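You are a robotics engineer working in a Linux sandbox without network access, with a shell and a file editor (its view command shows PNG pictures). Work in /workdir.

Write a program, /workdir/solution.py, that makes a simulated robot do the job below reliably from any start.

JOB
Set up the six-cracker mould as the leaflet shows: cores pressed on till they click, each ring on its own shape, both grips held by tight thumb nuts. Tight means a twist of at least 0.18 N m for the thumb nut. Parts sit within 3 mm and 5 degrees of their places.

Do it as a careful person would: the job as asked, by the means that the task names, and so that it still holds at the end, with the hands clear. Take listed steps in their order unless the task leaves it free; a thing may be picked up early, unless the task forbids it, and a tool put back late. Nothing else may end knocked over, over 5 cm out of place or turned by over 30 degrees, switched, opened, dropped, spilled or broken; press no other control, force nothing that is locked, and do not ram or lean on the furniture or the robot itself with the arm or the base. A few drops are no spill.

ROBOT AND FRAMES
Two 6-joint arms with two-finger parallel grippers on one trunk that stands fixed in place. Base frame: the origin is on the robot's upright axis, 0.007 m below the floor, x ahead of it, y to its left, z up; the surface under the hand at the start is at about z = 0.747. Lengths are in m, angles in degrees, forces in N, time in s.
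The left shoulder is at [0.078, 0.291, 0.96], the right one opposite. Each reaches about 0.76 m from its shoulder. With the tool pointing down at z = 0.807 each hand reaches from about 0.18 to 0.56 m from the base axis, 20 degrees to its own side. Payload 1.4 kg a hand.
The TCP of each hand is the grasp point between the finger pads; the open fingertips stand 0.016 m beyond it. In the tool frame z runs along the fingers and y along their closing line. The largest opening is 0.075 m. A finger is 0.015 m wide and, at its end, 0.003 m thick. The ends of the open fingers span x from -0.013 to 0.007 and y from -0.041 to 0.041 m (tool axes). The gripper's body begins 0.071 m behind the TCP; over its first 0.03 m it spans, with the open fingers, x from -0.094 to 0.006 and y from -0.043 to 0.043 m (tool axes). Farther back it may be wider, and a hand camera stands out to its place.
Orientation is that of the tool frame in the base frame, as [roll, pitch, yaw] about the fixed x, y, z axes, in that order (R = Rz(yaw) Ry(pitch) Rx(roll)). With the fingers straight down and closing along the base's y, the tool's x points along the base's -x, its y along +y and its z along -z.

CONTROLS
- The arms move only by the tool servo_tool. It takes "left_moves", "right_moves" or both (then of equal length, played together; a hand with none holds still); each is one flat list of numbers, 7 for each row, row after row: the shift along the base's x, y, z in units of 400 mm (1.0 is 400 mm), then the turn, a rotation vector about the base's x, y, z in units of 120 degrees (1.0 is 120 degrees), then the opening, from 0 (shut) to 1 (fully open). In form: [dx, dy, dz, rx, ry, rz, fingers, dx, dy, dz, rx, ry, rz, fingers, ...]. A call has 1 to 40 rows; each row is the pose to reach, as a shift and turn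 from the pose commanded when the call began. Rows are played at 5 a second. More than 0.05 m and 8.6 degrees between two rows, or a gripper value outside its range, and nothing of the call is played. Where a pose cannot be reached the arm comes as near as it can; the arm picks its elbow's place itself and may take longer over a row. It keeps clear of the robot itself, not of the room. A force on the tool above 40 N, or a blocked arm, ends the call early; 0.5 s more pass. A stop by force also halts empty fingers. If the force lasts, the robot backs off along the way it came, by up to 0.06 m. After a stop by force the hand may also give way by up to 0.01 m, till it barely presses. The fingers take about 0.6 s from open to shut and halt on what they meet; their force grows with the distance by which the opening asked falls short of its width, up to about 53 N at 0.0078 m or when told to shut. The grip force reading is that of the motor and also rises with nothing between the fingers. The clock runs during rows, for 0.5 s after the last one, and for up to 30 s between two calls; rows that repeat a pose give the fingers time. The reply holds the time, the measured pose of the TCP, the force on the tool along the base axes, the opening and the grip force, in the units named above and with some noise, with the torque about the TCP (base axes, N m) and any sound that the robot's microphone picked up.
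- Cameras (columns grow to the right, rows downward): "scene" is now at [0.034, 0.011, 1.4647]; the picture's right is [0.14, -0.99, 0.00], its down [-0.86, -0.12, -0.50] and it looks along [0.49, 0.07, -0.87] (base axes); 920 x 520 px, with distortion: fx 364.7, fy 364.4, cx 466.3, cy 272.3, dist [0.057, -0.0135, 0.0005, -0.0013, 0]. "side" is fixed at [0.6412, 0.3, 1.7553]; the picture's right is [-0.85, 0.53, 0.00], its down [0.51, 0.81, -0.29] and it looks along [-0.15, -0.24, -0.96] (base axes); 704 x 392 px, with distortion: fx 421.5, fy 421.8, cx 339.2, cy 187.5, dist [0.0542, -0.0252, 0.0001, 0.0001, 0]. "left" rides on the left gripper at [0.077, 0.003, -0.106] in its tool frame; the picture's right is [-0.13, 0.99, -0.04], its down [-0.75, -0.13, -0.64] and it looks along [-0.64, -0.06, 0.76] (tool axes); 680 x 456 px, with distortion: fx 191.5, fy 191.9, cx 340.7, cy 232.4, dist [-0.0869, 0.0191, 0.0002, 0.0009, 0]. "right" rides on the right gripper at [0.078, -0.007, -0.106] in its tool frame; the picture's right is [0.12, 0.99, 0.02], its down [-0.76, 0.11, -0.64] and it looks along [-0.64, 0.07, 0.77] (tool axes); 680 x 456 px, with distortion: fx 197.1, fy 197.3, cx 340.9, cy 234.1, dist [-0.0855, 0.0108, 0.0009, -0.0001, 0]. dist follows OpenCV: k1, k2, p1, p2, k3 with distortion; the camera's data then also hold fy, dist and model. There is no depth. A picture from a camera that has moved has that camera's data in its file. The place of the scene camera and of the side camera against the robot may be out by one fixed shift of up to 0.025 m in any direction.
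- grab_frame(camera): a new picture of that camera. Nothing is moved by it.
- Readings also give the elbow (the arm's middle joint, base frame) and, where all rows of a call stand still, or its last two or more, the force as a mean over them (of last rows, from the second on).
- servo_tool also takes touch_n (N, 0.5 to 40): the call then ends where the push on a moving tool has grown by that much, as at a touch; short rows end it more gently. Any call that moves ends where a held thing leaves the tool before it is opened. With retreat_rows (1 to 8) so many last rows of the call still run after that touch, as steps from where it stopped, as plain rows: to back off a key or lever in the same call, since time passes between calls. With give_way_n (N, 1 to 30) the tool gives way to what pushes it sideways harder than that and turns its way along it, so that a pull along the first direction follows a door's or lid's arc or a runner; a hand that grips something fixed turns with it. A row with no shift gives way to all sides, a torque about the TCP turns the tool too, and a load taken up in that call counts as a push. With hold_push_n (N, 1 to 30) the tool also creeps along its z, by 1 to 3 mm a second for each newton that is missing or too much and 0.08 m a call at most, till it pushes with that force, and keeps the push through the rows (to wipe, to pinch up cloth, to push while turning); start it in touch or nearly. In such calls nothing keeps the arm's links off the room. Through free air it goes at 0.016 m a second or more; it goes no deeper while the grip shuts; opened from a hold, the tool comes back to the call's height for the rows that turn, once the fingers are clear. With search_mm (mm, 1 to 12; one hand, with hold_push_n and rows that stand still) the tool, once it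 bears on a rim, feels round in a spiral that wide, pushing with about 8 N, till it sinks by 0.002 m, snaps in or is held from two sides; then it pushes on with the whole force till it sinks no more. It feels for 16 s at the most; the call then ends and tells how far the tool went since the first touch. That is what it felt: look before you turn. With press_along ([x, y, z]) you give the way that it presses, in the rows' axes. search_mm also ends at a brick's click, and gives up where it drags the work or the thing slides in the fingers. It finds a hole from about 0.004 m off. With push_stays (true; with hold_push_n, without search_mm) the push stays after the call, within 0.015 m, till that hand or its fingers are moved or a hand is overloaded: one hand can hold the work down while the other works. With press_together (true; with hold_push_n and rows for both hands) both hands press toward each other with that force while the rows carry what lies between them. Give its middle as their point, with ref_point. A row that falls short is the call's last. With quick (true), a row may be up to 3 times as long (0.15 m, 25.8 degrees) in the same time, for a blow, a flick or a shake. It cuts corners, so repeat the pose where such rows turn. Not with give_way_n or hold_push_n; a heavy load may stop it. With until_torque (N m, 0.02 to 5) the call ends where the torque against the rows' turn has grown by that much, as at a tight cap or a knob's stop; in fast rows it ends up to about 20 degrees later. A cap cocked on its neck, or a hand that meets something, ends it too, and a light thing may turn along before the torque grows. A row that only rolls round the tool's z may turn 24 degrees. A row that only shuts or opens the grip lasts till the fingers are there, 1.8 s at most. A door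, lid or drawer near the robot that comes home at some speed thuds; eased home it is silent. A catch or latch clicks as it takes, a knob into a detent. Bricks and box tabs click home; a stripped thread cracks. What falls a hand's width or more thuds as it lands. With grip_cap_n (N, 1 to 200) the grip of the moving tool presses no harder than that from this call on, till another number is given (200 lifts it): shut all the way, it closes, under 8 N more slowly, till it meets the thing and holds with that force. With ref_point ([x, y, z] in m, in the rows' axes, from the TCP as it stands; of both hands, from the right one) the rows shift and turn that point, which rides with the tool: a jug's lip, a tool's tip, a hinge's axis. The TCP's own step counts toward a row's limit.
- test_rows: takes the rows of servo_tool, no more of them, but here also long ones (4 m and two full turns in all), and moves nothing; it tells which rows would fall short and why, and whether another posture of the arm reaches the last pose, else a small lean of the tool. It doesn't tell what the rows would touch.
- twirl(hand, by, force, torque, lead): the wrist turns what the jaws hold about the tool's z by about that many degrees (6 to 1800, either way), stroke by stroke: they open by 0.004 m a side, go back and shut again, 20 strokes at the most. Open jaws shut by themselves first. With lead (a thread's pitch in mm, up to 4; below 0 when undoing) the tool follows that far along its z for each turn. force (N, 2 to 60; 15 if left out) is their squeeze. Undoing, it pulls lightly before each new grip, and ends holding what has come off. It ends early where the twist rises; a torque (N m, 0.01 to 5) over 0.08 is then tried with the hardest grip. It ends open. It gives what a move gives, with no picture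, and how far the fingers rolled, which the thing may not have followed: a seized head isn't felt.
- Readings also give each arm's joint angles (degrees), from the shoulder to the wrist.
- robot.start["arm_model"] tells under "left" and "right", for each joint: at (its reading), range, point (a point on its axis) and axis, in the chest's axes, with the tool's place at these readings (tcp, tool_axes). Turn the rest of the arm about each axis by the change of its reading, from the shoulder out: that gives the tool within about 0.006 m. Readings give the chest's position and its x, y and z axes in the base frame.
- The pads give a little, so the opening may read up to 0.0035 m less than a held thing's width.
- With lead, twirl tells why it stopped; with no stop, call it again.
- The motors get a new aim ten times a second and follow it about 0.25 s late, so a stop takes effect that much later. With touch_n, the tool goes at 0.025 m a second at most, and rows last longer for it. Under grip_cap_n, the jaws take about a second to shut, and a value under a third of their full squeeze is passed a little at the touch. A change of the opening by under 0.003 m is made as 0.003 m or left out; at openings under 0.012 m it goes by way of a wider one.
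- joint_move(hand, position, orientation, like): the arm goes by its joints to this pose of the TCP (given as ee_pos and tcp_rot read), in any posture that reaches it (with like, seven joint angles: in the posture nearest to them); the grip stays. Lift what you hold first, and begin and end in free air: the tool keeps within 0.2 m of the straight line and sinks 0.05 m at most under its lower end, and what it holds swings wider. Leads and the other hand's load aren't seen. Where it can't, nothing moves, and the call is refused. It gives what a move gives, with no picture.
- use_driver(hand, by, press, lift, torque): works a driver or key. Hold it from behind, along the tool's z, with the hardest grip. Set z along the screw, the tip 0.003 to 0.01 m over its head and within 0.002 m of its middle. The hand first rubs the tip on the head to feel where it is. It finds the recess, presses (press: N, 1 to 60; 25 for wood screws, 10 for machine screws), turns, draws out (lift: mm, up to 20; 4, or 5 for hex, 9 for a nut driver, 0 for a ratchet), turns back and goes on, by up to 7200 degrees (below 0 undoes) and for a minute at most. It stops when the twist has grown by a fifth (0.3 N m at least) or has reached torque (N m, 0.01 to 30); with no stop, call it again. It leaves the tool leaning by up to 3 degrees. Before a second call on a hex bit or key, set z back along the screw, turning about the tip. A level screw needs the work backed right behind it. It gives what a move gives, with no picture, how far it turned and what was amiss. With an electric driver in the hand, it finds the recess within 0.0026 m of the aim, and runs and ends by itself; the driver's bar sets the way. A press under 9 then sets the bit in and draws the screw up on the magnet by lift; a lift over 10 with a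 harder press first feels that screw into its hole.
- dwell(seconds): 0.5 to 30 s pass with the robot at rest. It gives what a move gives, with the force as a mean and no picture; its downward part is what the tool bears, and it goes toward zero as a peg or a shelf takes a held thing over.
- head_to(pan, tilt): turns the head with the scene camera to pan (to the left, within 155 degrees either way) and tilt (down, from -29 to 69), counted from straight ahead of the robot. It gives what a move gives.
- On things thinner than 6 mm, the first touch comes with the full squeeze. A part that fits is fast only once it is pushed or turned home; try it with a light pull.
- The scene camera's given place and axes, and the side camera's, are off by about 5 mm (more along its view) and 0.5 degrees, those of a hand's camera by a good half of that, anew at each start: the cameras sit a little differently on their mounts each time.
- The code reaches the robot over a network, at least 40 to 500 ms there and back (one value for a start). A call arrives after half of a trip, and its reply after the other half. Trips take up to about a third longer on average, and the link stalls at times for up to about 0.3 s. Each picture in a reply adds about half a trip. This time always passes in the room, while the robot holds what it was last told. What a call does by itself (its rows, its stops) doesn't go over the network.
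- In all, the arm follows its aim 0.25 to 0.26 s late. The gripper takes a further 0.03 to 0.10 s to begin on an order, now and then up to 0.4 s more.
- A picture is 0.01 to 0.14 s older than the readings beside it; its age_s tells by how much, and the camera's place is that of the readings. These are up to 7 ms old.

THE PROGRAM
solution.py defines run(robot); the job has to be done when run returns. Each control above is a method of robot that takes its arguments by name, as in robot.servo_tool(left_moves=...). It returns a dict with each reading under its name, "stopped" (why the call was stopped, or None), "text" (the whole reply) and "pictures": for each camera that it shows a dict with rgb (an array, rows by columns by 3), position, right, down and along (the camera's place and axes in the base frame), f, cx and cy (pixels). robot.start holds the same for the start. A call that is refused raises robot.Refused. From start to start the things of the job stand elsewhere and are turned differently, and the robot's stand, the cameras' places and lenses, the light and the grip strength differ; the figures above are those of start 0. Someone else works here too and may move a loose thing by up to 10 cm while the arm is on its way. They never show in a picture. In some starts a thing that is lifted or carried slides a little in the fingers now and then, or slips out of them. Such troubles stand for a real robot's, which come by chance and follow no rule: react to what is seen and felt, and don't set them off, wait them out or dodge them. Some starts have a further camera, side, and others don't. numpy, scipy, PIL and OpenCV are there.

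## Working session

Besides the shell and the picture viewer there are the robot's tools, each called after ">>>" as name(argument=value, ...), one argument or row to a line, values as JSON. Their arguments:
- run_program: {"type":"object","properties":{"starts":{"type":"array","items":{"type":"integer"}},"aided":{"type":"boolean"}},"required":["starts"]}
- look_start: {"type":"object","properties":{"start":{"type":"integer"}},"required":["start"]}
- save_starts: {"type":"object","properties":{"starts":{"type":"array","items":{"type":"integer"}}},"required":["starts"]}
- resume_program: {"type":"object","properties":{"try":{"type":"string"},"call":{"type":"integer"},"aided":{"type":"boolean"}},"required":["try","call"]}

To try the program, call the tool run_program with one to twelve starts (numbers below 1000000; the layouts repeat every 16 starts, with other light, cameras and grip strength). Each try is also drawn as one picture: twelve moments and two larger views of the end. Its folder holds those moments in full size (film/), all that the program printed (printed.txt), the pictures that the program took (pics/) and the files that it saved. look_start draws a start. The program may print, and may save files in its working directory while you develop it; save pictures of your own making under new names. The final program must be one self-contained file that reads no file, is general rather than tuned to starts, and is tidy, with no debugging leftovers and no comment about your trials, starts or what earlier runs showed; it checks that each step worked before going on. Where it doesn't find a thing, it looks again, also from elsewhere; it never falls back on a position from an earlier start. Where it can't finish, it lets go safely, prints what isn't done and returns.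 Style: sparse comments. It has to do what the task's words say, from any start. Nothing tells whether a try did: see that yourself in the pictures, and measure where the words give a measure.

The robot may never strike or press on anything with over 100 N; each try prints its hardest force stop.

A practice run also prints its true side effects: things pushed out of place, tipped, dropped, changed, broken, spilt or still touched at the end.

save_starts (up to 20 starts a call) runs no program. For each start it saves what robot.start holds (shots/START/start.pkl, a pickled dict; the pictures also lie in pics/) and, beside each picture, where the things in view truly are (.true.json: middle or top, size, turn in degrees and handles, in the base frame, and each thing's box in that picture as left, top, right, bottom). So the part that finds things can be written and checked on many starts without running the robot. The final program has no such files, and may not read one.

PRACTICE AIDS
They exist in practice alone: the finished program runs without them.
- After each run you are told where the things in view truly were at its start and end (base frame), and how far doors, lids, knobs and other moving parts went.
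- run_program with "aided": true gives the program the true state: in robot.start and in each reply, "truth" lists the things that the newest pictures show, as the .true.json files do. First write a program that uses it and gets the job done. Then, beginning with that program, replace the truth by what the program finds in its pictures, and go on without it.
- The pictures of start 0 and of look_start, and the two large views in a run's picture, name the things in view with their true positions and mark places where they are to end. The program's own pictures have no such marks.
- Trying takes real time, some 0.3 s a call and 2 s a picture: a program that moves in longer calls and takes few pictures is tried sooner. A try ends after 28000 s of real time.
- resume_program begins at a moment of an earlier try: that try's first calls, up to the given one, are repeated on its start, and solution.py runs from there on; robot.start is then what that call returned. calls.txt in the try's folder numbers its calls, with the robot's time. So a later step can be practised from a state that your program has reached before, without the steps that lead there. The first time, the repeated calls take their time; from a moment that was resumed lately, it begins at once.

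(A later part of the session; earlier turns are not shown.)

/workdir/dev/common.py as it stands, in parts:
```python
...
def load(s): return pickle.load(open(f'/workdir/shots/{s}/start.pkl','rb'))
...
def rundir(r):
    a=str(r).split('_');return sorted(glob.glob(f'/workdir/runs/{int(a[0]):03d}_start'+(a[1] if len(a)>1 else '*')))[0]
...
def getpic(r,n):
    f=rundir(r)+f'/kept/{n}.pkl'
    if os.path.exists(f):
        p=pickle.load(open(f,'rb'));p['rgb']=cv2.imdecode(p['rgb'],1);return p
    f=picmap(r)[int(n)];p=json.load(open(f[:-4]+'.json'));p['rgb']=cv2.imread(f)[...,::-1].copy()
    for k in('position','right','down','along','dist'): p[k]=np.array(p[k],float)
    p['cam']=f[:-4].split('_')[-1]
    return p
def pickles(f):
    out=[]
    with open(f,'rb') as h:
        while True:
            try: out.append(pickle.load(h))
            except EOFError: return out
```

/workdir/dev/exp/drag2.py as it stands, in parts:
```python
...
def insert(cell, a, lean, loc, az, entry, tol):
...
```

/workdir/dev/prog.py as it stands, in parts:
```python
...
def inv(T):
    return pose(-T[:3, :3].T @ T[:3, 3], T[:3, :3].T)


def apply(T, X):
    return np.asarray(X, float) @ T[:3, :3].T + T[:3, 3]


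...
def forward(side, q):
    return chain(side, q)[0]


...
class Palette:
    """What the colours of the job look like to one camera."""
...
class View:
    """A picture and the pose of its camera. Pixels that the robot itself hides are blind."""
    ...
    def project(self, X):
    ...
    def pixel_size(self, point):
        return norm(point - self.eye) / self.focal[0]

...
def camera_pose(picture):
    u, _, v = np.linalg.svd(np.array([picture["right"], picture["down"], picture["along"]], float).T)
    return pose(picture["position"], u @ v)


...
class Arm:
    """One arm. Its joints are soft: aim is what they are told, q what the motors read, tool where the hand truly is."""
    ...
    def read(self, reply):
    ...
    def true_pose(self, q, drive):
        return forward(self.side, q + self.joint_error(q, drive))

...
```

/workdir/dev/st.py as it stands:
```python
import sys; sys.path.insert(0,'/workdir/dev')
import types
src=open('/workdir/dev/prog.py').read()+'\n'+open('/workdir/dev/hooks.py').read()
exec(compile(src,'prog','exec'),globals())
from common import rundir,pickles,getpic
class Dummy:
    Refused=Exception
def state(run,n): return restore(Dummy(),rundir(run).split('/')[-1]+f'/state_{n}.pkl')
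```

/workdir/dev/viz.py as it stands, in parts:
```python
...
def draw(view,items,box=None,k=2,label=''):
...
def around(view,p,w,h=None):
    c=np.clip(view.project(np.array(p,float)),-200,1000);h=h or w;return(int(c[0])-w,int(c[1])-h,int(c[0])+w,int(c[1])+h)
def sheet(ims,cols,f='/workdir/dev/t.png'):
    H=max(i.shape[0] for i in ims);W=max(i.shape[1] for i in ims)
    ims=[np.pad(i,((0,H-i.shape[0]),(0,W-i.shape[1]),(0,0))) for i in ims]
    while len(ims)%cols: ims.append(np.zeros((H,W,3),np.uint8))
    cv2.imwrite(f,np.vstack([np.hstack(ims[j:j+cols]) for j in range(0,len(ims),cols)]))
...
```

View /workdir/dev/t.png

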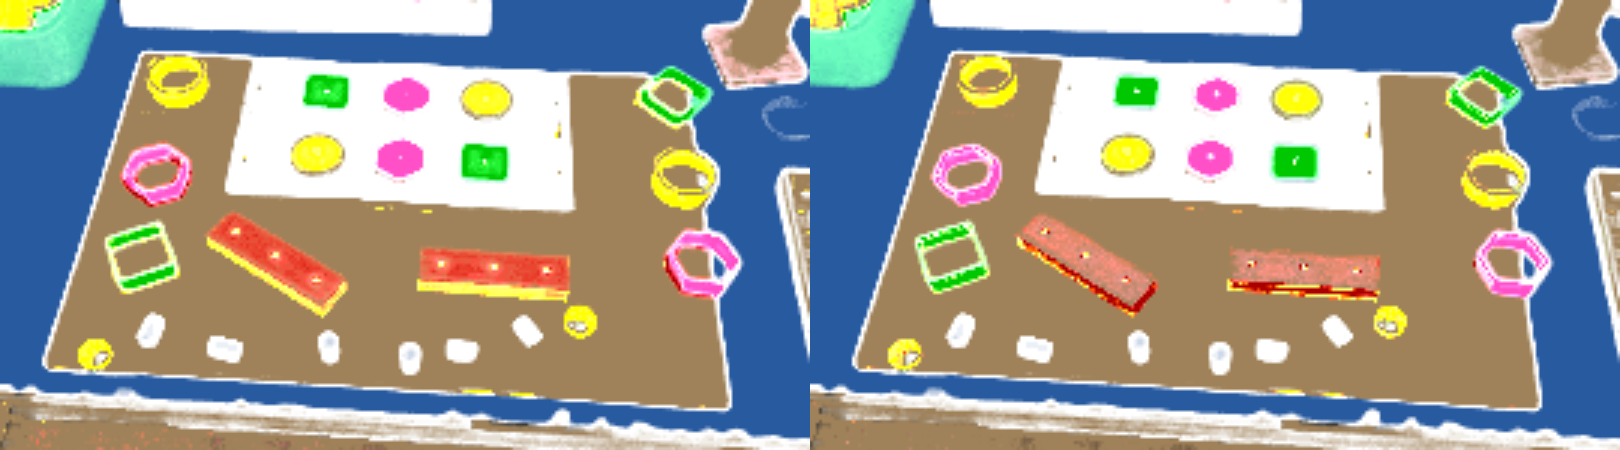

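```bash
cd /workdir && cat > /tmp/a.py <<'EOF'
import sys; sys.path.insert(0,'/workdir/dev')
from data import *
from st import state
import itertools
c=state('21',59);ims=[]
for run,n,names in(('23',73,('left',)),('21',58,('left','right')),('25',65,('left',))):
  L={m[0]:m for m in pickles(rundir(run)+'/log.pkl')};r=L[n][3] if 'left_ee_pos' in L[n][3] else L[n-1][3];p=getpic(run,n)
  v=P.View(p,c.head_error@P.camera_pose(p),P.Palette())
  for a in c.arms:
    if a.name not in names: continue
    a.read(r);T=a.true_pose(a.q,0);w=int(.17/v.pixel_size(T[:3,3]));box=around(v,P.apply(T,[0,0,-.09]),w);k=400/w
    im=draw(v,[],box,k);im=np.clip((im/255.)**.6*255,0,255).astype(np.uint8)
    CAM=P.apply(a.camera_mount,list(itertools.product((-.014,.014),(-.014,.014),(-.028,0))))
    for X in[(P.FINGER+[0,a.gap/2,0])*[1,s,1] for s in(1,-1)]+[P.PALM,P.WRIST_BLOCK,CAM]:
        u=((v.project(P.apply(T,X))-box[:2]+.5)*k).astype(np.int32);cv2.polylines(im,[cv2.convexHull(u)],True,(0,255,255),1)
    ims.append(im)
sheet(ims,2)
for s in range(0,32,3):
    d=load(s);a=P.Arm(type('R',(),{'start':d}),'left');M=P.inv(P.forward(a.side,a.q))@P.camera_pose(d['pictures']['left']);print(s,M[:3,3],M[:3,2],round(d['pictures']['left']['f']))
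EOF
python3 /tmp/a.py
```

```text
0 [ 0.0764  0.0039 -0.1056] [-0.6411 -0.0588  0.7652] 192
3 [ 0.0837  0.0121 -0.1049] [-0.6388 -0.0794  0.7652] 249
6 [ 0.0828  0.0061 -0.1067] [-0.558  -0.0105  0.8298] 235
9 [ 0.0797  0.0142 -0.1107] [-0.6643 -0.064   0.7448] 213
12 [ 0.0783  0.01   -0.108 ] [-0.6456 -0.0015  0.7637] 241
15 [ 0.0819  0.0083 -0.1095] [-0.5404 -0.1117  0.8339] 217
18 [ 0.0827  0.0142 -0.1055] [-0.6635 -0.0031  0.7482] 212
21 [ 0.0867  0.0144 -0.1107] [-0.6269 -0.092   0.7736] 196
24 [ 0.0799  0.0047 -0.1045] [-0.6543 -0.0888  0.751 ] 222
27 [ 0.0878  0.0119 -0.1104] [-0.6458 -0.0955  0.7575] 220
30 [ 0.0809  0.0102 -0.1055] [-0.6381 -0.0582  0.7677] 224
```

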